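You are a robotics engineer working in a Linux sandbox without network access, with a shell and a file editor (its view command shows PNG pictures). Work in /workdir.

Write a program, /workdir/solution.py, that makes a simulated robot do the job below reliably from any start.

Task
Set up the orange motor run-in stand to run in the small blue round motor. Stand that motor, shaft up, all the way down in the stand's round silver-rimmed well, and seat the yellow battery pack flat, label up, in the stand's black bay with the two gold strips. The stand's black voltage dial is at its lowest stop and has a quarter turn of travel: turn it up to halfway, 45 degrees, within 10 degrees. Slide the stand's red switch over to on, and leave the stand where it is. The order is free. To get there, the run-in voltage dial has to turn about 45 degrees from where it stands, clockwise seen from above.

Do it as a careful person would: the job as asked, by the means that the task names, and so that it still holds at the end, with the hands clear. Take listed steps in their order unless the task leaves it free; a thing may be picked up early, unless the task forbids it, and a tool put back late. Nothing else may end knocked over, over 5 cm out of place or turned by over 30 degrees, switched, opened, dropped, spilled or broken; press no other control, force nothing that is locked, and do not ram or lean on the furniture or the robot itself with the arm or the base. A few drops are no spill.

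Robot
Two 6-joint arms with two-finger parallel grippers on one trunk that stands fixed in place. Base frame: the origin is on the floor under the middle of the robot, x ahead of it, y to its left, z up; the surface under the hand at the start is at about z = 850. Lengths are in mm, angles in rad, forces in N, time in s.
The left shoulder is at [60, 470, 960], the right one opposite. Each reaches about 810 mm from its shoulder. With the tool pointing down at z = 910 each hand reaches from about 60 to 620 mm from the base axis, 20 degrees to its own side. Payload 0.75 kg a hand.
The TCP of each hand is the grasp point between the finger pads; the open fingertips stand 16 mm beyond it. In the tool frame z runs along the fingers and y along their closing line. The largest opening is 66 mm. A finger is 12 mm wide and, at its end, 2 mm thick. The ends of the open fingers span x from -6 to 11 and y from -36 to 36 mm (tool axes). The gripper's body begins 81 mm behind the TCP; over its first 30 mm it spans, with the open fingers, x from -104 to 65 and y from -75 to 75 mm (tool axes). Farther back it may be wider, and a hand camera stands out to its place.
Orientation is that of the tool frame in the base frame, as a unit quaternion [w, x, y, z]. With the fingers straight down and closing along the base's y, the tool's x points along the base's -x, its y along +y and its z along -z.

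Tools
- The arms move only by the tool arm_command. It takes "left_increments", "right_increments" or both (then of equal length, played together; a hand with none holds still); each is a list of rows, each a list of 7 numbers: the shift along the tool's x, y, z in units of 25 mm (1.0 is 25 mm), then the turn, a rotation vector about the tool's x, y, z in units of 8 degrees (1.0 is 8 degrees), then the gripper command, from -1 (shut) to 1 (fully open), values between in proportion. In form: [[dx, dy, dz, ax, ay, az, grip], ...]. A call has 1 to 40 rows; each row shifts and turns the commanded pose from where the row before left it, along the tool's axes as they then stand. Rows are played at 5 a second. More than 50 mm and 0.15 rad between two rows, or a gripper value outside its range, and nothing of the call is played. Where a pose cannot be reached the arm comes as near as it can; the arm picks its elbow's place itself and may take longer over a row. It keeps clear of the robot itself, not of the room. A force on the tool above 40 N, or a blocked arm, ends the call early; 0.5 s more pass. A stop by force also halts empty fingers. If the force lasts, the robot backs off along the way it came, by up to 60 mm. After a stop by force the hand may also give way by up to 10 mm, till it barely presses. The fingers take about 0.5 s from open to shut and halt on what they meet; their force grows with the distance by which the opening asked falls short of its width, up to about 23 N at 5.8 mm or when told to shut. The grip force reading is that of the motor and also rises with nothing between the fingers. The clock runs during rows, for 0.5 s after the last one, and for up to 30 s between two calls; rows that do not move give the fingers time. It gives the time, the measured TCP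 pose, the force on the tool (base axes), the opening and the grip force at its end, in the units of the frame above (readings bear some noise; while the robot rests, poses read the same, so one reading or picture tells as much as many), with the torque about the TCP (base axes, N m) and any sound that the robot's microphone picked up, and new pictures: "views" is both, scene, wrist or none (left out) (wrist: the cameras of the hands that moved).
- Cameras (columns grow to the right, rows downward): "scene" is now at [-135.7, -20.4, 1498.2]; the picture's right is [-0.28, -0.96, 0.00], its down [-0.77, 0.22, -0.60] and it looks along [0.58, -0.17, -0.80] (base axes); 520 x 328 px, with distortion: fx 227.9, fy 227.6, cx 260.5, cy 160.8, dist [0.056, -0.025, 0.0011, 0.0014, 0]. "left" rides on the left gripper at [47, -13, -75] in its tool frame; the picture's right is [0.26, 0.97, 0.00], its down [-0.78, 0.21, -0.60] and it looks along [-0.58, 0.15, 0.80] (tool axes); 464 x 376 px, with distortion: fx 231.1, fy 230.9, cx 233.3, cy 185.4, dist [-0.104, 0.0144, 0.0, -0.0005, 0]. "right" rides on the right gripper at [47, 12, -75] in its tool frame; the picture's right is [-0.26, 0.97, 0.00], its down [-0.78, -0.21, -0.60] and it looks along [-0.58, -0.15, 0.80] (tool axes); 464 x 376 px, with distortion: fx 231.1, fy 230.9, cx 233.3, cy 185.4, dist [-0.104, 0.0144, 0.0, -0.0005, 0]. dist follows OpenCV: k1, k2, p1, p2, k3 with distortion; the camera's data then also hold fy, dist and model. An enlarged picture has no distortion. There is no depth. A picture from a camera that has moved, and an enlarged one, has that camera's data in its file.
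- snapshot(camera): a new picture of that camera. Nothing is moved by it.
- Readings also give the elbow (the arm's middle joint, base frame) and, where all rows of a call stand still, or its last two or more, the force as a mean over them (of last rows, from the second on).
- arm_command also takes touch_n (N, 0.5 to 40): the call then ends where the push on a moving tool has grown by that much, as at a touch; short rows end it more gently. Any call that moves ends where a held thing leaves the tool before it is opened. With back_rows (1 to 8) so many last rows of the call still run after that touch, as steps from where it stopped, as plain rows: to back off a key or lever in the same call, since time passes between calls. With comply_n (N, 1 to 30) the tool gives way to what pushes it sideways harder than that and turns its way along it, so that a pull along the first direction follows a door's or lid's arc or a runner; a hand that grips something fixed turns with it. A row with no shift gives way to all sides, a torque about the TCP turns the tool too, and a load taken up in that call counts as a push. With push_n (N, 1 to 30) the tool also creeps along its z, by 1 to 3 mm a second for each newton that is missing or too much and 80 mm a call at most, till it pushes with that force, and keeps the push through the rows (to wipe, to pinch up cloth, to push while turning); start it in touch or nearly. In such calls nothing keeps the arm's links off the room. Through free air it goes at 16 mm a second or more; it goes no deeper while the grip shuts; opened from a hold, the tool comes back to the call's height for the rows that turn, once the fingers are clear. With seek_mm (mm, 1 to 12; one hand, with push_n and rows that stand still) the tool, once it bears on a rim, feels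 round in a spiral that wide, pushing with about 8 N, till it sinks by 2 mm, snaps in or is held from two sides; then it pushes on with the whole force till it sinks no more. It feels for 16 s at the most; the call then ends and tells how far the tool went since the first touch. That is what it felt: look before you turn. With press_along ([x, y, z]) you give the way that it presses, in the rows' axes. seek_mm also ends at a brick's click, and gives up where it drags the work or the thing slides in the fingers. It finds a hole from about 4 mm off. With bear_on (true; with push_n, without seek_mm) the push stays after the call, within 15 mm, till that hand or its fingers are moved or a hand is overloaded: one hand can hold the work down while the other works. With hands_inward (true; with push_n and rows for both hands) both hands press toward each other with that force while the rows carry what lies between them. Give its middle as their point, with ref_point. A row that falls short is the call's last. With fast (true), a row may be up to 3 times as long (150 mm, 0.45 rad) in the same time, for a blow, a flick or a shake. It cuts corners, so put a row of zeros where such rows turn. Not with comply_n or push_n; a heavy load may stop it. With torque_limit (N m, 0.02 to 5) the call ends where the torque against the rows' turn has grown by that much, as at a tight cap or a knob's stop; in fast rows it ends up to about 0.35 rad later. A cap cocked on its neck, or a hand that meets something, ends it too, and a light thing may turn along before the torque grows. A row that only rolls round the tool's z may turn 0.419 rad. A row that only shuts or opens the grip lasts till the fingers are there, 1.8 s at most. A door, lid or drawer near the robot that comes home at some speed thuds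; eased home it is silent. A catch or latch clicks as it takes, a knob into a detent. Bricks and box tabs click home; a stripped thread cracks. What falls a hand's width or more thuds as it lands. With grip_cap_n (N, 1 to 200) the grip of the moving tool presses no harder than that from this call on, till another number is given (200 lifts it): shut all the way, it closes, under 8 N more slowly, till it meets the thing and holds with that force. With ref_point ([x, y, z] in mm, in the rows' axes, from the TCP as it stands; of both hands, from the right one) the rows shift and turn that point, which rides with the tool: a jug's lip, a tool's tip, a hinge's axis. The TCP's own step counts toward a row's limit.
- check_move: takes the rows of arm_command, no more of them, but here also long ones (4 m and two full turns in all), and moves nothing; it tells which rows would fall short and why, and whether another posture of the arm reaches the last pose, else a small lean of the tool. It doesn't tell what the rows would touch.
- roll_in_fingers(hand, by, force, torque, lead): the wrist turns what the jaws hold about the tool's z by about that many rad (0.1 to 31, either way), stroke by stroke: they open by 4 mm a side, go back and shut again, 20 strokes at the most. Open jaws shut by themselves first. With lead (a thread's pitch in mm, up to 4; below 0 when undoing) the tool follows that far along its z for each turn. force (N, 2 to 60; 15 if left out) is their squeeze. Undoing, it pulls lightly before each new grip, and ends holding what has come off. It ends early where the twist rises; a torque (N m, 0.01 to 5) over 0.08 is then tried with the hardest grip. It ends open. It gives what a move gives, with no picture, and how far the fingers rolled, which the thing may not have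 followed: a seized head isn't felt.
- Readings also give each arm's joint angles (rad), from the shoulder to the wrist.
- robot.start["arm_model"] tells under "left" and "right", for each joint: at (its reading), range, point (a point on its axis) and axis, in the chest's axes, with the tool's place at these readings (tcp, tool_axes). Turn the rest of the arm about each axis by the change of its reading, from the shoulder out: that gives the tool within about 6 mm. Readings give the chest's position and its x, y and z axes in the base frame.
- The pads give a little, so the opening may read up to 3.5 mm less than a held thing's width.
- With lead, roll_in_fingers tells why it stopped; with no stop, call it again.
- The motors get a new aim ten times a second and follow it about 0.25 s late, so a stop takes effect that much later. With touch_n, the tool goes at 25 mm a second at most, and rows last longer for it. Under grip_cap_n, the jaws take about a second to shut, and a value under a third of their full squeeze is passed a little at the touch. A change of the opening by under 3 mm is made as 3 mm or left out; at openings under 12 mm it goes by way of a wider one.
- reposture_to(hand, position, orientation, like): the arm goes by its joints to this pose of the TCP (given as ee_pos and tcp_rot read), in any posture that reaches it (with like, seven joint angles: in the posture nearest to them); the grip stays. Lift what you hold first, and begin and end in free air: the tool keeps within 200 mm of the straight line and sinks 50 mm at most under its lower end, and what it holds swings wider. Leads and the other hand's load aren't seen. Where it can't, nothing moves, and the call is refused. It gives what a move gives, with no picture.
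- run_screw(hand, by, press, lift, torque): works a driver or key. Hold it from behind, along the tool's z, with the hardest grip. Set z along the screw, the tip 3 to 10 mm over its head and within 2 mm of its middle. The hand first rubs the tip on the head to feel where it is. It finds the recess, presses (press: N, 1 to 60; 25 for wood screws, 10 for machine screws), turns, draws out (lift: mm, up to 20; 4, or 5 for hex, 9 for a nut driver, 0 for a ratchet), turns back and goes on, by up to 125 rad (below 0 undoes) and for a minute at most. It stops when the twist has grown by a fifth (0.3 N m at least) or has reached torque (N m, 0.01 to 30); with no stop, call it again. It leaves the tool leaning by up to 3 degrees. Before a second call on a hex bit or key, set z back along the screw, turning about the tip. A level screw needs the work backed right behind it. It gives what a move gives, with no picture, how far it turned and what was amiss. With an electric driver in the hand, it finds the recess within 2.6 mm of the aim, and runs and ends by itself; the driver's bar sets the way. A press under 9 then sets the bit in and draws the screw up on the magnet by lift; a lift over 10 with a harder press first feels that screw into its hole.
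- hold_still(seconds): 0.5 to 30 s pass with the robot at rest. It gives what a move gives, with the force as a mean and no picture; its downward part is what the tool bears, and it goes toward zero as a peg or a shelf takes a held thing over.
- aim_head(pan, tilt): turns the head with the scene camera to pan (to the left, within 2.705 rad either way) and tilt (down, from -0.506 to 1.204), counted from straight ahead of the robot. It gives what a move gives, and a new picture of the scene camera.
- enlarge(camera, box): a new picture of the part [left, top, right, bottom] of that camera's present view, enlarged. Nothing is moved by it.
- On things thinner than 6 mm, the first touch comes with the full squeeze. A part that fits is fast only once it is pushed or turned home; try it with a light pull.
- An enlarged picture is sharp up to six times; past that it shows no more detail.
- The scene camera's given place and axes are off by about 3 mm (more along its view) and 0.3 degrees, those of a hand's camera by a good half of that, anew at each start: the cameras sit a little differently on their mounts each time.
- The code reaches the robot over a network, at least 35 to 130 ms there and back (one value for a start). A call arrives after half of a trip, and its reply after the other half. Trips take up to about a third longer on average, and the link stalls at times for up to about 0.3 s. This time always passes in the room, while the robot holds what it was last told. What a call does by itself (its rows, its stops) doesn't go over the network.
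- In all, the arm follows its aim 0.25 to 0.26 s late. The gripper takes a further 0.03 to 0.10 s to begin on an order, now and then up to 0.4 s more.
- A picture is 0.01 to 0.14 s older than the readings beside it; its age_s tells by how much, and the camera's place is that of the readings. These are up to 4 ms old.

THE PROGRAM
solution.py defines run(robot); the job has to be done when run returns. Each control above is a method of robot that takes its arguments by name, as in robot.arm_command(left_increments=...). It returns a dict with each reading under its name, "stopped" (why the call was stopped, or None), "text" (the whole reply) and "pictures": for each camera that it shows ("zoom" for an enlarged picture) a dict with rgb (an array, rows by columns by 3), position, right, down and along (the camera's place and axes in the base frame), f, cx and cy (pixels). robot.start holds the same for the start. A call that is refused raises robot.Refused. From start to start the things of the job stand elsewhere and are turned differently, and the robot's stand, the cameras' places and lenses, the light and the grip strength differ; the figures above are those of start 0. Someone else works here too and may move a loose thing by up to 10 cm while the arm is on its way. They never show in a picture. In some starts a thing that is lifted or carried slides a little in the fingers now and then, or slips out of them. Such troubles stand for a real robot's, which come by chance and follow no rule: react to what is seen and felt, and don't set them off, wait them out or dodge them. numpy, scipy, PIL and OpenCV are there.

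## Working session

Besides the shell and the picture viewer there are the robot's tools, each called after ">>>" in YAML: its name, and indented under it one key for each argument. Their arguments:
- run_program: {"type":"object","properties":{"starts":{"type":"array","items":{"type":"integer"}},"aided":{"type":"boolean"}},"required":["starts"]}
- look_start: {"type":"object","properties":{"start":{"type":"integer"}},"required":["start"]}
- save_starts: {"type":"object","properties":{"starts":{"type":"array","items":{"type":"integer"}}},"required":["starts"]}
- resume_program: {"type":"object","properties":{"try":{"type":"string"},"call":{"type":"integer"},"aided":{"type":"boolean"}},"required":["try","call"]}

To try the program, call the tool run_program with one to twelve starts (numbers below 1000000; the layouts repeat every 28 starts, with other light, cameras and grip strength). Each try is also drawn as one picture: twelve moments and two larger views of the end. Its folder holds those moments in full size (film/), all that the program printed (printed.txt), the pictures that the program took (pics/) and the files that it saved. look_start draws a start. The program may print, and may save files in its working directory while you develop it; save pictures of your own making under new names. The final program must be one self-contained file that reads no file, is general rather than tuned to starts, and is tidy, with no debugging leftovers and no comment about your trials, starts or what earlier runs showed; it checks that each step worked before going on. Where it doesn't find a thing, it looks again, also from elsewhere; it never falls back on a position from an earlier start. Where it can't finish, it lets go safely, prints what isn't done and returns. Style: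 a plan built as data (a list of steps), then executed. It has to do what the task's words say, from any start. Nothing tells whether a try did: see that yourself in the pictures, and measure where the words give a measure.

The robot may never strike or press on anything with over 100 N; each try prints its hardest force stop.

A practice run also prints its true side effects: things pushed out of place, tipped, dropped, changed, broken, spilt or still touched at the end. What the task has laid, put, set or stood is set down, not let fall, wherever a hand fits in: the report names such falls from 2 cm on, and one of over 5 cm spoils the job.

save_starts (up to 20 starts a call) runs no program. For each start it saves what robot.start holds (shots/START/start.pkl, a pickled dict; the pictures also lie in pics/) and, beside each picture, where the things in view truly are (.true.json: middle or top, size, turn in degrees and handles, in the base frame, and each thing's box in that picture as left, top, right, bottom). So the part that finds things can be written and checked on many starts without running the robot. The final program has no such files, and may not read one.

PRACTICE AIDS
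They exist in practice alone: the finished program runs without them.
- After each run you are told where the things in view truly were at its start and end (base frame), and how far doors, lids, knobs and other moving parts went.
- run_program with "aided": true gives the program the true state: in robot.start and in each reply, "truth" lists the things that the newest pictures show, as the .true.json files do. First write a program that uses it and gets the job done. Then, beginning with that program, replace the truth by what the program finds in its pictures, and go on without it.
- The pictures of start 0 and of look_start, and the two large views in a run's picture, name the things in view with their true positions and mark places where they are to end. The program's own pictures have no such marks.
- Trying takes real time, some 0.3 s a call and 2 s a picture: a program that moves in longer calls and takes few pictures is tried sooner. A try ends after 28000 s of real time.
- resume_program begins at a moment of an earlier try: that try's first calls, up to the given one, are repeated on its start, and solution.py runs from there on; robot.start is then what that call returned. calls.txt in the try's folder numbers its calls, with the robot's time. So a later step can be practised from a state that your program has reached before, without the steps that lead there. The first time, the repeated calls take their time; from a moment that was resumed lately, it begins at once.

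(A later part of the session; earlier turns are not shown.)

>>> run_program:
  starts: [24,25,26,27,21,20]

```text
start 24: the program ran to its end; ended at 411 s after 303 calls; force stops 0; side effects: none; picture: runs/016_start24/film.png
truly, at the start (base frame, mm): brushed motor middle [293.0, -158.0, 866.0], turned 170.0 degrees; run-in stand motor well top [420.0, -98.0, 876.0], turned -90.0 degrees; battery pack middle [441.0, 138.0, 858.0], turned -30.0 degrees; run-in stand pack bay top [414.0, 0.0, 878.0], turned -90.0 degrees; run-in voltage dial middle [374.0, -54.0, 884.0], turned to 0.0 degrees (shut 0.0, open 90.0); run-in stand switch middle [371.0, -3.0, 880.0], slid to 0.0 (shut 0.0, open 8.0); motor run-in stand middle [400.0, -50.0, 871.0], turned -90.0 degrees; battery pack middle [515.0, -80.0, 858.0], turned -10.0 degrees; brushed motor middle [590.0, 80.0, 866.0], turned -90.0 degrees; battery pack middle [580.0, -50.0, 858.0], turned -82.0 degrees; charger mode dial middle [620.0, -220.0, 894.0], turned to 0.0 degrees (shut 0.0, open 90.0); battery pack middle [520.0, -350.0, 858.0], turned -20.0 degrees; charger start key middle [622.0, -258.0, 888.0], slid to -0.0 (shut 0.0, open 2.0); cross wrench middle [615.0, 221.0, 854.0], turned -104.0 degrees
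truly, at the end (base frame, mm): brushed motor middle [419.0, -98.0, 892.0], turned 91.0 degrees; run-in stand motor well top [420.0, -98.0, 876.0], turned -90.0 degrees; battery pack middle [438.0, 143.0, 858.0], turned -19.0 degrees; run-in stand pack bay top [414.0, 0.0, 878.0], turned -90.0 degrees; run-in voltage dial middle [374.0, -54.0, 884.0], turned to 44.7 degrees (shut 0.0, open 90.0); battery pack middle [520.0, -350.0, 858.0], turned -20.0 degrees; ribbed front wheel middle [540.0, 400.0, 877.0], turned 0.0 degrees; front suspension arm middle [538.0, 437.0, 875.0], turned to -0.1 degrees (shut -2.0, open 11.0); front suspension arm middle [536.0, 514.0, 875.0], turned to -0.1 degrees (shut -2.0, open 11.0); ribbed front wheel middle [538.0, 548.0, 877.0], turned -3.0 degrees
truly, parts that move: run-in voltage dial turns from 0 (shut) to 90 (open) degrees: 0 at the start, 0 to 44.7 on the way, 44.7 at the end; run-in stand switch slides from 0 (shut) to 8 (open) mm: 0 at the start, 0 to 8 on the way, 8 at the end; charger mode dial turns from 0 (shut) to 90 (open) degrees: 0 at the start, 0 to 0 on the way, 0 at the end; charger start key slides from 0 (shut) to 2 (open) mm: -0 at the start, -0 to -0 on the way, -0 at the end; front suspension arm turns from -2 (shut) to 11 (open) degrees: -0.1 at the start, -0.1 to -0.1 on the way, -0.1 at the end; front suspension arm turns from -2 (shut) to 11 (open) degrees: -0.1 at the start, -0.1 to -0.1 on the way, -0.1 at the end; drag link slides from -6 (shut) to 6 (open) mm: -0 at the start, -0 to -0 on the way, -0 at the end; servo horn turns from -30 (shut) to 30 (open) degrees: -0 at the start, -0 to -0 on the way, -0 at the end
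Trouble before the battery pack lies in the bay: FORCED DROP bat here 0 0 25 ('x', -50)
Trouble before the battery pack lies in the bay: the battery pack is no longer where it was seen
Trouble before the battery pack lies in the bay: the battery pack is no longer where it was seen
Trouble before the battery pack lies in the bay: the battery pack is no longer where it was seen
Trouble before the battery pack lies in the bay: the battery pack is no longer where it was seen
Trouble before the battery pack lies in the bay: the battery pack is no longer where it was seen
Trouble before the motor stands in the well: FORCED DROP mot here 0 0 0 ('x', 40)
Trouble before the battery pack lies in the bay: the battery pack is no longer where it was seen
Trouble before the battery pack lies in the bay: the battery pack is no longer where it was seen
Trouble before the battery pack lies in the bay: the battery pack is no longer where it was seen
Trouble before the battery pack lies in the bay: the battery pack is no longer where it was seen
Trouble before the battery pack lies in the bay: the battery pack is no longer where it was seen
Trouble before the battery pack lies in the bay: the battery pack is no longer where it was seen
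Not done: the battery pack lies in the bay.
Done: the motor stands in the well.
Done: the dial is at halfway.
Done: the switch is on.
calls 303 t 411.2 cpu 38

start 25: the program ran to its end; ended at 417 s after 362 calls; force stops 0; side effects: none; picture: runs/016_start25/film.png
truly, at the start (base frame, mm): brushed motor middle [280.0, -304.0, 866.0], turned 60.0 degrees; run-in stand motor well top [420.0, -98.0, 876.0], turned -90.0 degrees; battery pack middle [354.0, 153.0, 858.0], turned -156.0 degrees; run-in stand pack bay top [414.0, 0.0, 878.0], turned -90.0 degrees; run-in voltage dial middle [374.0, -54.0, 884.0], turned to 0.0 degrees (shut 0.0, open 90.0); run-in stand switch middle [372.0, -3.0, 880.0], slid to 0.0 (shut 0.0, open 8.0); motor run-in stand middle [400.0, -50.0, 871.0], turned -90.0 degrees; battery pack middle [515.0, -80.0, 858.0], turned -10.0 degrees; battery pack middle [520.0, -350.0, 858.0], turned -20.0 degrees; charger mode dial middle [620.0, -220.0, 894.0], turned to 0.0 degrees (shut 0.0, open 90.0); charger start key middle [622.0, -258.0, 888.0], slid to -0.0 (shut 0.0, open 2.0); battery pack middle [580.0, -50.0, 858.0], turned -82.0 degrees; brushed motor middle [590.0, 80.0, 866.0], turned -90.0 degrees; pack charger middle [640.0, -210.0, 873.0], turned -90.0 degrees
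truly, at the end (base frame, mm): brushed motor middle [419.0, -98.0, 892.0], turned -89.0 degrees; run-in stand motor well top [420.0, -98.0, 876.0], turned -90.0 degrees; battery pack middle [414.0, 1.0, 886.0], turned -90.0 degrees; run-in stand pack bay top [414.0, 0.0, 878.0], turned -90.0 degrees; run-in voltage dial middle [374.0, -54.0, 884.0], turned to 45.6 degrees (shut 0.0, open 90.0); run-in stand switch middle [371.0, -11.0, 880.0], slid to 8.0 (shut 0.0, open 8.0); battery pack middle [520.0, -350.0, 858.0], turned -20.0 degrees; ribbed front wheel middle [540.0, 400.0, 877.0], turned 0.0 degrees; front suspension arm middle [538.0, 437.0, 875.0], turned to -0.1 degrees (shut -2.0, open 11.0); front suspension arm middle [536.0, 514.0, 875.0], turned to -0.1 degrees (shut -2.0, open 11.0); motor shaft middle [419.0, -98.0, 913.0], turned to 31105.0 degrees (shut 0.0, open 360.0); ribbed front wheel middle [538.0, 548.0, 877.0], turned -3.0 degrees
truly, parts that move: run-in voltage dial turns from 0 (shut) to 90 (open) degrees: 0 at the start, 0 to 45.6 on the way, 45.6 at the end; run-in stand switch slides from 0 (shut) to 8 (open) mm: 0 at the start, 0 to 8 on the way, 8 at the end; charger mode dial turns from 0 (shut) to 90 (open) degrees: 0 at the start, 0 to 0 on the way, 0 at the end; charger start key slides from 0 (shut) to 2 (open) mm: -0 at the start, -0 to -0 on the way, -0 at the end; front suspension arm turns from -2 (shut) to 11 (open) degrees: -0.1 at the start, -0.1 to -0.1 on the way, -0.1 at the end; front suspension arm turns from -2 (shut) to 11 (open) degrees: -0.1 at the start, -0.1 to -0.1 on the way, -0.1 at the end; tie rod slides from -7 (shut) to 7 (open) mm: -0 at the start, -0 to -0 on the way, -0 at the end; steering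 knuckle turns from -25 (shut) to 25 (open) degrees: -0 at the start, -0 to -0 on the way, -0 at the end
Trouble before the battery pack lies in the bay: the battery pack isn't seen where it was expected
Trouble before the battery pack lies in the bay: FORCED DROP bat here 0 0 35 ('y', -55)
Trouble before the motor stands in the well: FORCED DROP mot here 0 0 0 ('y', -50)
Done: the battery pack lies in the bay.
Done: the motor stands in the well.
Done: the dial is at halfway.
Done: the switch is on.
calls 362 t 414.8 cpu 34

start 26: the program ran to its end; ended at 345 s after 313 calls; force stops 0; side effects: none; picture: runs/016_start26/film.png
truly, at the start (base frame, mm): brushed motor middle [473.0, -281.0, 866.0], turned 95.0 degrees; run-in stand motor well top [470.0, -148.0, 876.0], turned -90.0 degrees; battery pack middle [457.0, 22.0, 858.0], turned 159.0 degrees; run-in stand pack bay top [464.0, -50.0, 878.0], turned -90.0 degrees; run-in voltage dial middle [424.0, -104.0, 884.0], turned to 0.0 degrees (shut 0.0, open 90.0); run-in stand switch middle [422.0, -53.0, 880.0], slid to 0.0 (shut 0.0, open 8.0); motor run-in stand middle [450.0, -100.0, 871.0], turned -90.0 degrees; battery pack middle [565.0, -130.0, 858.0], turned -10.0 degrees; battery pack middle [630.0, -100.0, 858.0], turned -82.0 degrees; battery pack middle [570.0, -400.0, 858.0], turned -20.0 degrees; brushed motor middle [640.0, 30.0, 866.0], turned -90.0 degrees; charger mode dial middle [670.0, -270.0, 894.0], turned to 0.0 degrees (shut 0.0, open 90.0); charger start key middle [672.0, -308.0, 888.0], slid to -0.0 (shut 0.0, open 2.0)
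truly, at the end (base frame, mm): brushed motor middle [470.0, -147.0, 892.0], turned -89.0 degrees; run-in stand motor well top [470.0, -148.0, 876.0], turned -90.0 degrees; battery pack middle [463.0, -50.0, 886.0], turned -90.0 degrees; run-in stand pack bay top [464.0, -50.0, 878.0], turned -90.0 degrees; run-in voltage dial middle [424.0, -104.0, 884.0], turned to 45.2 degrees (shut 0.0, open 90.0); run-in stand switch middle [422.0, -61.0, 880.0], slid to 8.0 (shut 0.0, open 8.0); motor shaft middle [470.0, -147.0, 913.0], turned to 28578.7 degrees (shut 0.0, open 360.0); battery pack middle [570.0, -400.0, 858.0], turned -20.0 degrees; front suspension arm middle [588.0, 387.0, 875.0], turned to -0.1 degrees (shut -2.0, open 11.0); ribbed front wheel middle [590.0, 350.0, 877.0], turned 0.0 degrees; front suspension arm middle [586.0, 464.0, 875.0], turned to -0.1 degrees (shut -2.0, open 11.0); ribbed front wheel middle [588.0, 498.0, 877.0], turned -3.0 degrees; motor run-in stand middle [450.0, -100.0, 871.0], turned -90.0 degrees
truly, parts that move: run-in voltage dial turns from 0 (shut) to 90 (open) degrees: 0 at the start, 0 to 45.2 on the way, 45.2 at the end; run-in stand switch slides from 0 (shut) to 8 (open) mm: 0 at the start, 0 to 8 on the way, 8 at the end; charger mode dial turns from 0 (shut) to 90 (open) degrees: 0 at the start, 0 to 0 on the way, 0 at the end; charger start key slides from 0 (shut) to 2 (open) mm: -0 at the start, -0 to -0 on the way, -0 at the end; front suspension arm turns from -2 (shut) to 11 (open) degrees: -0.1 at the start, -0.1 to -0.1 on the way, -0.1 at the end; front suspension arm turns from -2 (shut) to 11 (open) degrees: -0.1 at the start, -0.1 to -0.1 on the way, -0.1 at the end; steering knuckle turns from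 -25 (shut) to 25 (open) degrees: -0 at the start, -0 to -0 on the way, -0 at the end; tie rod slides from -7 (shut) to 7 (open) mm: -0 at the start, -0 to -0 on the way, -0 at the end
Trouble before the battery pack lies in the bay: FORCED DROP bat here 0 0 35 ('y', -55)
Trouble before the battery pack lies in the bay: the battery pack is no longer where it was seen
Trouble before the motor stands in the well: FORCED DROP mot here 0 0 0 ('y', -50)
Done: the battery pack lies in the bay.
Done: the motor stands in the well.
Done: the dial is at halfway.
Done: the switch is on.
calls 313 t 343.2 cpu 30

start 27: the program ran to its end; ended at 944 s after 619 calls; force stops 0; side effects: none; picture: runs/016_start27/film.png
truly, at the start (base frame, mm): brushed motor middle [213.0, -236.0, 866.0], turned -167.0 degrees; run-in stand motor well top [420.0, -148.0, 876.0], turned -90.0 degrees; battery pack middle [278.0, -38.0, 858.0], turned -64.0 degrees; run-in stand pack bay top [414.0, -50.0, 878.0], turned -90.0 degrees; run-in voltage dial middle [374.0, -104.0, 884.0], turned to 0.0 degrees (shut 0.0, open 90.0); run-in stand switch middle [371.0, -53.0, 880.0], slid to 0.0 (shut 0.0, open 8.0); motor run-in stand middle [400.0, -100.0, 871.0], turned -90.0 degrees; battery pack middle [520.0, -400.0, 858.0], turned -20.0 degrees; battery pack middle [515.0, -130.0, 858.0], turned -10.0 degrees; charger mode dial middle [620.0, -270.0, 894.0], turned to 0.0 degrees (shut 0.0, open 90.0); brushed motor middle [590.0, 30.0, 866.0], turned -90.0 degrees; charger start key middle [622.0, -308.0, 888.0], slid to -0.0 (shut 0.0, open 2.0); battery pack middle [580.0, -100.0, 858.0], turned -82.0 degrees; pack charger middle [640.0, -260.0, 873.0],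 turned -90.0 degrees; cross wrench middle [615.0, 171.0, 854.0], turned -104.0 degrees
truly, at the end (base frame, mm): brushed motor middle [421.0, -149.0, 892.0], turned -90.0 degrees; run-in stand motor well top [420.0, -149.0, 876.0], turned -89.0 degrees; battery pack middle [331.0, -55.0, 874.0], turned -86.0 degrees; run-in stand pack bay top [413.0, -51.0, 878.0], turned -89.0 degrees; run-in voltage dial middle [374.0, -106.0, 884.0], turned to 46.7 degrees (shut 0.0, open 90.0); run-in stand switch middle [370.0, -63.0, 880.0], slid to 8.0 (shut 0.0, open 8.0); battery pack middle [520.0, -400.0, 858.0], turned -20.0 degrees; front suspension arm middle [538.0, 387.0, 875.0], turned to -0.1 degrees (shut -2.0, open 11.0); front suspension arm middle [536.0, 464.0, 875.0], turned to -0.1 degrees (shut -2.0, open 11.0); ribbed front wheel middle [540.0, 350.0, 877.0], turned 0.0 degrees; motor run-in stand middle [400.0, -101.0, 871.0], turned -89.0 degrees
truly, parts that move: run-in voltage dial turns from 0 (shut) to 90 (open) degrees: 0 at the start, 0 to 46.7 on the way, 46.7 at the end; run-in stand switch slides from 0 (shut) to 8 (open) mm: 0 at the start, 0 to 8 on the way, 8 at the end; charger mode dial turns from 0 (shut) to 90 (open) degrees: 0 at the start, 0 to 0 on the way, 0 at the end; charger start key slides from 0 (shut) to 2 (open) mm: -0 at the start, -0 to -0 on the way, -0 at the end; front suspension arm turns from -2 (shut) to 11 (open) degrees: -0.1 at the start, -0.1 to -0.1 on the way, -0.1 at the end; front suspension arm turns from -2 (shut) to 11 (open) degrees: -0.1 at the start, -0.1 to -0.1 on the way, -0.1 at the end; front suspension arm turns from -2 (shut) to 11 (open) degrees: -0.1 at the start, -0.1 to -0.1 on the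 way, -0.1 at the end; steering knuckle turns from -25 (shut) to 25 (open) degrees: -0 at the start, -0 to -0 on the way, -0 at the end
Trouble before the battery pack lies in the bay: FORCED DROP bat half 0 0 10 ('x', 35)
Trouble before the battery pack lies in the bay: the battery pack wasn't found
Trouble before the battery pack lies in the bay: no hand can take the battery pack as it lies
Trouble before the battery pack lies in the bay: the battery pack wasn't found
Trouble before the battery pack lies in the bay: the battery pack wasn't found
Trouble before the battery pack lies in the bay: the battery pack wasn't found
Trouble before the motor stands in the well: FORCED DROP mot half 0 0 0 ('y', -45)
Trouble before the battery pack lies in the bay: no hand can take the battery pack as it lies
Trouble before the battery pack lies in the bay: no hand can take the battery pack as it lies
Trouble before the battery pack lies in the bay: no hand can take the battery pack as it lies
Trouble before the battery pack lies in the bay: the battery pack isn't seen where it was expected
Trouble before the battery pack lies in the bay: the battery pack isn't seen where it was expected
Trouble before the battery pack lies in the bay: the battery pack is no longer where it was seen
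Not done: the battery pack lies in the bay.
Done: the motor stands in the well.
Done: the dial is at halfway.
Done: the switch is on.
calls 619 t 943.9 cpu 299

start 21: the program ran to its end; ended at 342 s after 332 calls; force stops 0; side effects: none; picture: runs/016_start21/film.png
truly, at the start (base frame, mm): brushed motor middle [410.0, -352.0, 866.0], turned -68.0 degrees; run-in stand motor well top [470.0, -98.0, 876.0], turned -90.0 degrees; battery pack middle [272.0, 101.0, 858.0], turned -152.0 degrees; run-in stand pack bay top [464.0, 0.0, 878.0], turned -90.0 degrees; run-in voltage dial middle [424.0, -54.0, 884.0], turned to 0.0 degrees (shut 0.0, open 90.0); run-in stand switch middle [421.0, -3.0, 880.0], slid to 0.0 (shut 0.0, open 8.0); motor run-in stand middle [450.0, -50.0, 871.0], turned -90.0 degrees; battery pack middle [565.0, -80.0, 858.0], turned -10.0 degrees; battery pack middle [570.0, -350.0, 858.0], turned -20.0 degrees; charger mode dial middle [670.0, -220.0, 894.0], turned to 0.0 degrees (shut 0.0, open 90.0); charger start key middle [672.0, -258.0, 888.0], slid to -0.0 (shut 0.0, open 2.0); battery pack middle [630.0, -50.0, 858.0], turned -82.0 degrees; brushed motor middle [640.0, 80.0, 866.0], turned -90.0 degrees
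truly, at the end (base frame, mm): brushed motor middle [471.0, -99.0, 892.0], turned 91.0 degrees; run-in stand motor well top [470.0, -99.0, 876.0], turned -89.0 degrees; battery pack middle [462.0, -1.0, 886.0], turned -89.0 degrees; run-in stand pack bay top [462.0, -1.0, 878.0], turned -89.0 degrees; run-in voltage dial middle [423.0, -56.0, 884.0], turned to 45.6 degrees (shut 0.0, open 90.0); run-in stand switch middle [420.0, -13.0, 880.0], slid to 8.0 (shut 0.0, open 8.0); battery pack middle [570.0, -350.0, 858.0], turned -20.0 degrees; motor shaft middle [471.0, -99.0, 913.0], turned to -31665.5 degrees (shut 0.0, open 360.0); ribbed front wheel middle [590.0, 400.0, 877.0], turned 0.0 degrees; front suspension arm middle [588.0, 437.0, 875.0], turned to -0.1 degrees (shut -2.0, open 11.0); front suspension arm middle [586.0, 514.0, 875.0], turned to -0.1 degrees (shut -2.0, open 11.0)
truly, parts that move: run-in voltage dial turns from 0 (shut) to 90 (open) degrees: 0 at the start, 0 to 45.6 on the way, 45.6 at the end; run-in stand switch slides from 0 (shut) to 8 (open) mm: 0 at the start, 0 to 8 on the way, 8 at the end; charger mode dial turns from 0 (shut) to 90 (open) degrees: 0 at the start, 0 to 0 on the way, 0 at the end; charger start key slides from 0 (shut) to 2 (open) mm: -0 at the start, -0 to -0 on the way, -0 at the end; front suspension arm turns from -2 (shut) to 11 (open) degrees: -0.1 at the start, -0.1 to -0.1 on the way, -0.1 at the end; front suspension arm turns from -2 (shut) to 11 (open) degrees: -0.1 at the start, -0.1 to -0.1 on the way, -0.1 at the end; tie rod slides from -7 (shut) to 7 (open) mm: -0 at the start, -0 to -0 on the way, -0 at the end; front suspension arm turns from -2 (shut) to 11 (open) degrees: -0.1 at the start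, -0.1 to -0.1 on the way, -0.1 at the end
Trouble before the battery pack lies in the bay: the left arm was stopped: stopped in row 3 (left hand): the held thing left the tool; the commanded pose is now the measured one
Trouble before the motor stands in the well: FORCED DROP mot half 0 0 0 ('y', -45)
Trouble before the motor stands in the well: the right arm was stopped: stopped in row 5 (right hand): the held thing left the tool; the commanded pose is now the measured one
Done: the battery pack lies in the bay.
Done: the motor stands in the well.
Done: the dial is at halfway.
Done: the switch is on.
calls 332 t 340.7 cpu 27

start 20: the program ran to its end; ended at 288 s after 275 calls; force stops 0; side effects: none; picture: runs/016_start20/film.png
truly, at the start (base frame, mm): brushed motor middle [474.0, -296.0, 866.0], turned 17.0 degrees; run-in stand motor well top [470.0, -148.0, 876.0], turned -90.0 degrees; battery pack middle [459.0, 45.0, 858.0], turned 114.0 degrees; run-in stand pack bay top [464.0, -50.0, 878.0], turned -90.0 degrees; run-in voltage dial middle [424.0, -104.0, 884.0], turned to 0.0 degrees (shut 0.0, open 90.0); motor run-in stand middle [450.0, -100.0, 871.0], turned -90.0 degrees; battery pack middle [565.0, -130.0, 858.0], turned -10.0 degrees; battery pack middle [570.0, -400.0, 858.0], turned -20.0 degrees; battery pack middle [630.0, -100.0, 858.0], turned -82.0 degrees; brushed motor middle [640.0, 30.0, 866.0], turned -90.0 degrees; charger mode dial middle [670.0, -270.0, 894.0], turned to 0.0 degrees (shut 0.0, open 90.0)
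truly, at the end (base frame, mm): brushed motor middle [471.0, -148.0, 892.0], turned -90.0 degrees; run-in stand motor well top [470.0, -148.0, 876.0], turned -90.0 degrees; battery pack middle [465.0, -51.0, 886.0], turned -89.0 degrees; run-in stand pack bay top [464.0, -50.0, 878.0], turned -90.0 degrees; run-in voltage dial middle [424.0, -104.0, 884.0], turned to 46.0 degrees (shut 0.0, open 90.0); run-in stand switch middle [421.0, -61.0, 880.0], slid to 8.0 (shut 0.0, open 8.0); motor shaft middle [471.0, -148.0, 913.0], turned to 28917.8 degrees (shut 0.0, open 360.0); battery pack middle [570.0, -400.0, 858.0], turned -20.0 degrees; front suspension arm middle [588.0, 387.0, 875.0], turned to -0.1 degrees (shut -2.0, open 11.0); front suspension arm middle [586.0, 464.0, 875.0], turned to -0.1 degrees (shut -2.0, open 11.0); ribbed front wheel middle [590.0, 350.0, 877.0], turned 0.0 degrees; ribbed front wheel middle [588.0, 498.0, 877.0], turned -3.0 degrees; motor run-in stand middle [450.0, -100.0, 871.0], turned -90.0 degrees
truly, parts that move: run-in voltage dial turns from 0 (shut) to 90 (open) degrees: 0 at the start, 0 to 46 on the way, 46 at the end; charger mode dial turns from 0 (shut) to 90 (open) degrees: 0 at the start, 0 to 0 on the way, 0 at the end; front suspension arm turns from -2 (shut) to 11 (open) degrees: -0.1 at the start, -0.1 to -0.1 on the way, -0.1 at the end; front suspension arm turns from -2 (shut) to 11 (open) degrees: -0.1 at the start, -0.1 to -0.1 on the way, -0.1 at the end; run-in stand switch slides from 0 (shut) to 8 (open) mm: 0 at the start, 0 to 8 on the way, 8 at the end; steering knuckle turns from -25 (shut) to 25 (open) degrees: -0 at the start, -0 to -0 on the way, -0 at the end; tie rod slides from -7 (shut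) to 7 (open) mm: -0 at the start, -0 to -0 on the way, -0 at the end; steering rack slides from -7 (shut) to 7 (open) mm: -0 at the start, -0 to -0 on the way, -0 at the end
Trouble before the battery pack lies in the bay: FORCED DROP bat half 0 0 10 ('x', 35)
Trouble before the motor stands in the well: FORCED DROP mot half 0 0 0 ('y', -45)
Done: the battery pack lies in the bay.
Done: the motor stands in the well.
Done: the dial is at halfway.
Done: the switch is on.
calls 275 t 286.3 cpu 24
```

```bash
cd /workdir && grep -B3 STOPPED runs/016_start21/dev.txt | cut -c1-150; for s in 24 27; do echo == $s; grep -E "recognise|next_carry|!!!|FAIL|grip \(0,\)|TEXT" runs/016_start$s/dev.txt | cut -c1-150 | head -28; done; for s in 20 21 25 26; do echo == $s; grep -E "next_carry|!!! Tr" runs/016_start$s/dev.txt | cut -c1-110; done
```

```text
[27] t27 l move [ 0.  0. 30.] 0.0deg err [-0.4  0.1 -1.9] 0.6deg F [-2.  3. -8.] w 28.8
[29]   track battery max 0.77 of 4 [277.2 100.9 862.1] tilt 4.8 hd -151.2 d [  0.5   0.3 -11.3]
[30] t29 l move [ 0.   0.  47.4] 0.0deg err [-0.3 -0.3 -0.7] 0.4deg F [ -1.   1. -10.] w 28.8
[31] STOPPED stopped in row 3 (left hand): the held thing left the tool; the commanded pose is now the measured one
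--
[182] t188 r move [ 0.3  1.  -4.7] 0.0deg err [0.2 0.8 0.4] 0.4deg F [3. 0. 6.] w 49.9
[184]   track motor [0.99] [ 432.9 -230.6  861.2] tilt 90.1 hd 123.2 d [ 0.3  0.1 -0.3]
[185] grip (0,) w 23.6 f 24.7 F [1.6, 1.0, 9.9]
[186] STOPPED stopped in row 5 (right hand): the held thing left the tool; the commanded pose is now the measured one
== 24
[4]   recognise stand 0.91 [405.7 -49.5 850. ] tilt 0 hd -90
[8]   recognise battery pack 0.88 [445.9 138.2 850. ] tilt 0 hd -30
[8] next_carry 3.7 left hd 60 lean 20 -> [419.6   0.6 878. ] hd 0 lean 20 w 30
[11]   recognise battery pack 0.70 [443.1 139.3 853.5] tilt 3 hd -28
[29] grip (0,) w 28.8 f 32.6 F [2.2, -4.4, 7.8]
[36] grip (0,) w 0.0 f 25.9 F [7.0, -12.4, -5.7]
[36] !!! Trouble before the battery pack lies in the bay: FORCED DROP bat here 0 0 25 ('x', -50)
[38] TEXT left hand out of reach, approached as far as the arm can: row 2 (row 2: joint 6 at its end (1 is at the shoulder); short by 13.0 mm and 0.01
[42]   recognise stand 0.90 [405.7 -49.5 850. ] tilt 0 hd -90
[46]   recognise battery pack 0.87 [442.6 143.1 850. ] tilt 0 hd -18
[46] next_carry 4.1 left hd 72 lean 20 -> [419.6   0.6 878. ] hd 0 lean 20 w 30
[49] !!! Trouble before the battery pack lies in the bay: the battery pack is no longer where it was seen
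[54]   recognise stand 0.91 [405.7 -49.5 850. ] tilt 0 hd -90
[58]   recognise battery pack 0.88 [442.6 143.1 850. ] tilt 0 hd -18
[58] next_carry 4.1 left hd 72 lean 20 -> [419.6   0.6 878. ] hd 0 lean 20 w 30
[61] !!! Trouble before the battery pack lies in the bay: the battery pack is no longer where it was seen
[66]   recognise stand 0.91 [405.7 -49.5 850. ] tilt 0 hd -90
[70]   recognise battery pack 0.87 [442.6 143.1 850. ] tilt 0 hd -19
[70] next_carry 4.1 left hd 71 lean 20 -> [419.6   0.6 878. ] hd 0 lean 20 w 30
[73] !!! Trouble before the battery pack lies in the bay: the battery pack is no longer where it was seen
[78]   recognise stand 0.91 [405.7 -49.5 850. ] tilt 0 hd -90
[82]   recognise battery pack 0.87 [442.5 143.1 850. ] tilt 0 hd -18
[82] next_carry 4.1 left hd 72 lean 20 -> [419.6   0.6 878. ] hd 0 lean 20 w 30
[85] !!! Trouble before the battery pack lies in the bay: the battery pack is no longer where it was seen
[90]   recognise stand 0.91 [405.7 -49.5 850. ] tilt 0 hd -90
[94]   recognise battery pack 0.87 [442.6 143.1 850. ] tilt 0 hd -19
[94] next_carry 4.1 left hd 71 lean 20 -> [419.6   0.6 878. ] hd 0 lean 20 w 30
[97] !!! Trouble before the battery pack lies in the bay: the battery pack is no longer where it was seen
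== 27
[4]   recognise stand 0.93 [ 403.9 -101.6  850. ] tilt 0 hd -90
[8]   recognise battery pack 0.86 [282.3 -39.4 850. ] tilt 0 hd -64
[8] next_carry 1.1 right hd 26 lean 30 -> [418.3 -51.7 878. ] hd -0 lean 30 w 30
[12]   recognise battery pack 0.73 [277.6 -22.5 853.5] tilt 3 hd -61
[27] grip (0,) w 28.9 f 32.7 F [-1.8, -5.9, 3.6]
[35] grip (0,) w 0.0 f 25.6 F [-0.4, -1.1, 2.2]
[35] !!! Trouble before the battery pack lies in the bay: FORCED DROP bat half 0 0 10 ('x', 35)
[40]   recognise stand 0.91 [ 403.8 -101.6  850. ] tilt 0 hd -90
[44]   recognise battery pack 0.46 [345.1 -56.8 850. ] tilt 0 hd -86
[44]   recognise battery pack 0.44 [325.9 -54.6 876. ] tilt 0 hd -89
[49]   recognise battery pack 0.43 [344.3 -54.3 850. ] tilt 0 hd -88
[49]   recognise battery pack 0.43 [319.5 -50.8 876. ] tilt 0 hd -92
[53]   recognise battery pack 0.48 [345.3 -58.7 867. ] tilt 180 hd -85
[53]   recognise battery pack 0.46 [326.9 -57.8 876. ] tilt 0 hd -87
[63]   recognise battery pack 0.23 [414.4 -48.3 877.4] tilt 1 hd -88
[63]   recognise battery pack 0.23 [417.3 -27.9 873.1] tilt 92 hd 2
[63]   recognise battery pack 0.22 [417.1 -62.6 900.2] tilt 75 hd 179
[64] !!! Trouble before the battery pack lies in the bay: the battery pack wasn't found
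[66]   recognise stand 0.92 [ 404.  -101.6  850. ] tilt 0 hd -90
[70]   recognise battery pack 0.47 [345.2 -56.8 850. ] tilt 0 hd -86
[70]   recognise battery pack 0.46 [326.  -54.5 876. ] tilt 0 hd -89
[75]   recognise battery pack 0.45 [344.3 -54.4 850. ] tilt 0 hd -88
[75]   recognise battery pack 0.42 [319.5 -50.9 876. ] tilt 0 hd -92
[79]   recognise battery pack 0.47 [345.5 -58.7 850. ] tilt 0 hd -85
[79]   recognise battery pack 0.45 [326.8 -57.7 876. ] tilt 0 hd -87
[84]   recognise battery pack 0.50 [422.4 -83.4 873.5] tilt 6 hd -77
[90]   recognise battery pack 0.23 [417.5 -60.2 896.9] tilt 77 hd 1
[90]   recognise battery pack 0.24 [417.4 -27.9 873.3] tilt 93 hd 3
== 20
[9] next_carry 8.2 right hd 25 lean 30 -> [ 337.9 -204.2  850. ] hd -75 lean 30 w 30
[36] !!! Trouble before the battery pack lies in the bay: FORCED DROP bat half 0 0 10 ('x', 35)
[57] next_carry 6.5 right hd 29 lean 20 -> [ 337.6 -154.2  850. ] hd 135 lean 20 w 30
[93] next_carry 1.5 right hd -42 lean 30 -> [463.2 -53.6 878. ] hd 0 lean 30 w 30
[146] next_carry 0.1 right hd 107 lean 20 -> [ 469.6 -151.6  876. ] hd 0 lean 20 w 24
[172] !!! Trouble before the motor stands in the well: FORCED DROP mot half 0 0 0 ('y', -45)
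[181] next_carry 0.1 right hd 46 lean 20 -> [ 469.6 -151.6  876. ] hd 0 lean 20 w 24
== 21
[8] next_carry 8.5 left hd -61 lean 10 -> [340.3  51.5 850. ] hd -90 lean 10 w 30
[31] !!! Trouble before the battery pack lies in the bay: the left arm was stopped: stopped in row 3 (left han
[40] next_carry 8.5 left hd -61 lean 10 -> [340.3  51.5 850. ] hd -90 lean 10 w 30
[78] next_carry 3.0 left hd -89 lean 30 -> [466.2   1.4 878. ] hd -0 lean 30 w 30
[129] next_carry 0.6 right hd 37 lean 20 -> [472.1 -96.6 876. ] hd 15 lean 20 w 24
[155] !!! Trouble before the motor stands in the well: FORCED DROP mot half 0 0 0 ('y', -45)
[166] next_carry 93.2 right hd 26 lean 25 -> [340.1 -48.6 853.2] hd -90 lean -50 w 24
[186] !!! Trouble before the motor stands in the well: the right arm was stopped: stopped in row 5 (right hand
[196] next_carry 93.2 right hd 27 lean 25 -> [340.1 -48.7 853.2] hd -90 lean -50 w 24
[236] next_carry 0.4 right hd 77 lean 25 -> [472.  -96.8 876. ] hd -0 lean 25 w 24
== 25
[8] next_carry 2.5 left hd -65 lean 30 -> [421.3   4.  878. ] hd 0 lean 30 w 30
[17] !!! Trouble before the battery pack lies in the bay: the battery pack isn't seen where it was expected
[26] next_carry 2.6 left hd -63 lean 20 -> [421.3   4.  878. ] hd 0 lean 20 w 30
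[50] !!! Trouble before the battery pack lies in the bay: FORCED DROP bat here 0 0 35 ('y', -55)
[60] next_carry 19.4 left hd 70 lean -20 -> [295.   53.1 853.5] hd -120 lean 55 w 48
[104] next_carry 7.2 left hd -30 lean 10 -> [351.7  88.5 850. ] hd -150 lean 10 w 30
[143] next_carry 2.0 left hd 30 lean 30 -> [421.3   4.  878. ] hd 0 lean 30 w 30
[197] next_carry 0.2 right hd -30 lean 25 -> [428.  -93.9 876. ] hd 0 lean 25 w 24
[221] !!! Trouble before the motor stands in the well: FORCED DROP mot here 0 0 0 ('y', -50)
[231] next_carry 18.4 right hd 152 lean -20 -> [295.9 -96.9 853.2] hd 90 lean 55 w 24
[266] next_carry 0.2 right hd 86 lean 25 -> [427.9 -94.1 876. ] hd 0 lean 25 w 24
== 26
[8] next_carry 8.2 right hd 69 lean 25 -> [ 339.5 -200.8  850. ] hd -75 lean 25 w 30
[13] next_carry 3.9 right hd 66 lean 27 -> [466.4 -51.6 878. ] hd -0 lean 25 w 30
[38] !!! Trouble before the battery pack lies in the bay: FORCED DROP bat here 0 0 35 ('y', -55)
[48] next_carry 8.2 right hd 67 lean 30 -> [ 339.5 -200.8  850. ] hd -75 lean 30 w 30
[52] !!! Trouble before the battery pack lies in the bay: the battery pack is no longer where it was seen
[61] next_carry 7.1 left hd -114 lean 30 -> [340.8  -0.8 850. ] hd -0 lean 30 w 30
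[97] next_carry 1.6 right hd -1 lean 30 -> [466.5 -51.6 878. ] hd -0 lean 30 w 30
[149] next_carry 0.1 right hd 4 lean 20 -> [ 471.8 -149.7  876. ] hd -0 lean 20 w 24
[173] !!! Trouble before the motor stands in the well: FORCED DROP mot here 0 0 0 ('y', -50)
[183] next_carry 18.4 right hd -178 lean -20 -> [ 339.8 -150.8  853.2] hd 90 lean 55 w 24
[219] next_carry 0.1 right hd 88 lean 20 -> [ 471.9 -149.6  876. ] hd -0 lean 20 w 24
```

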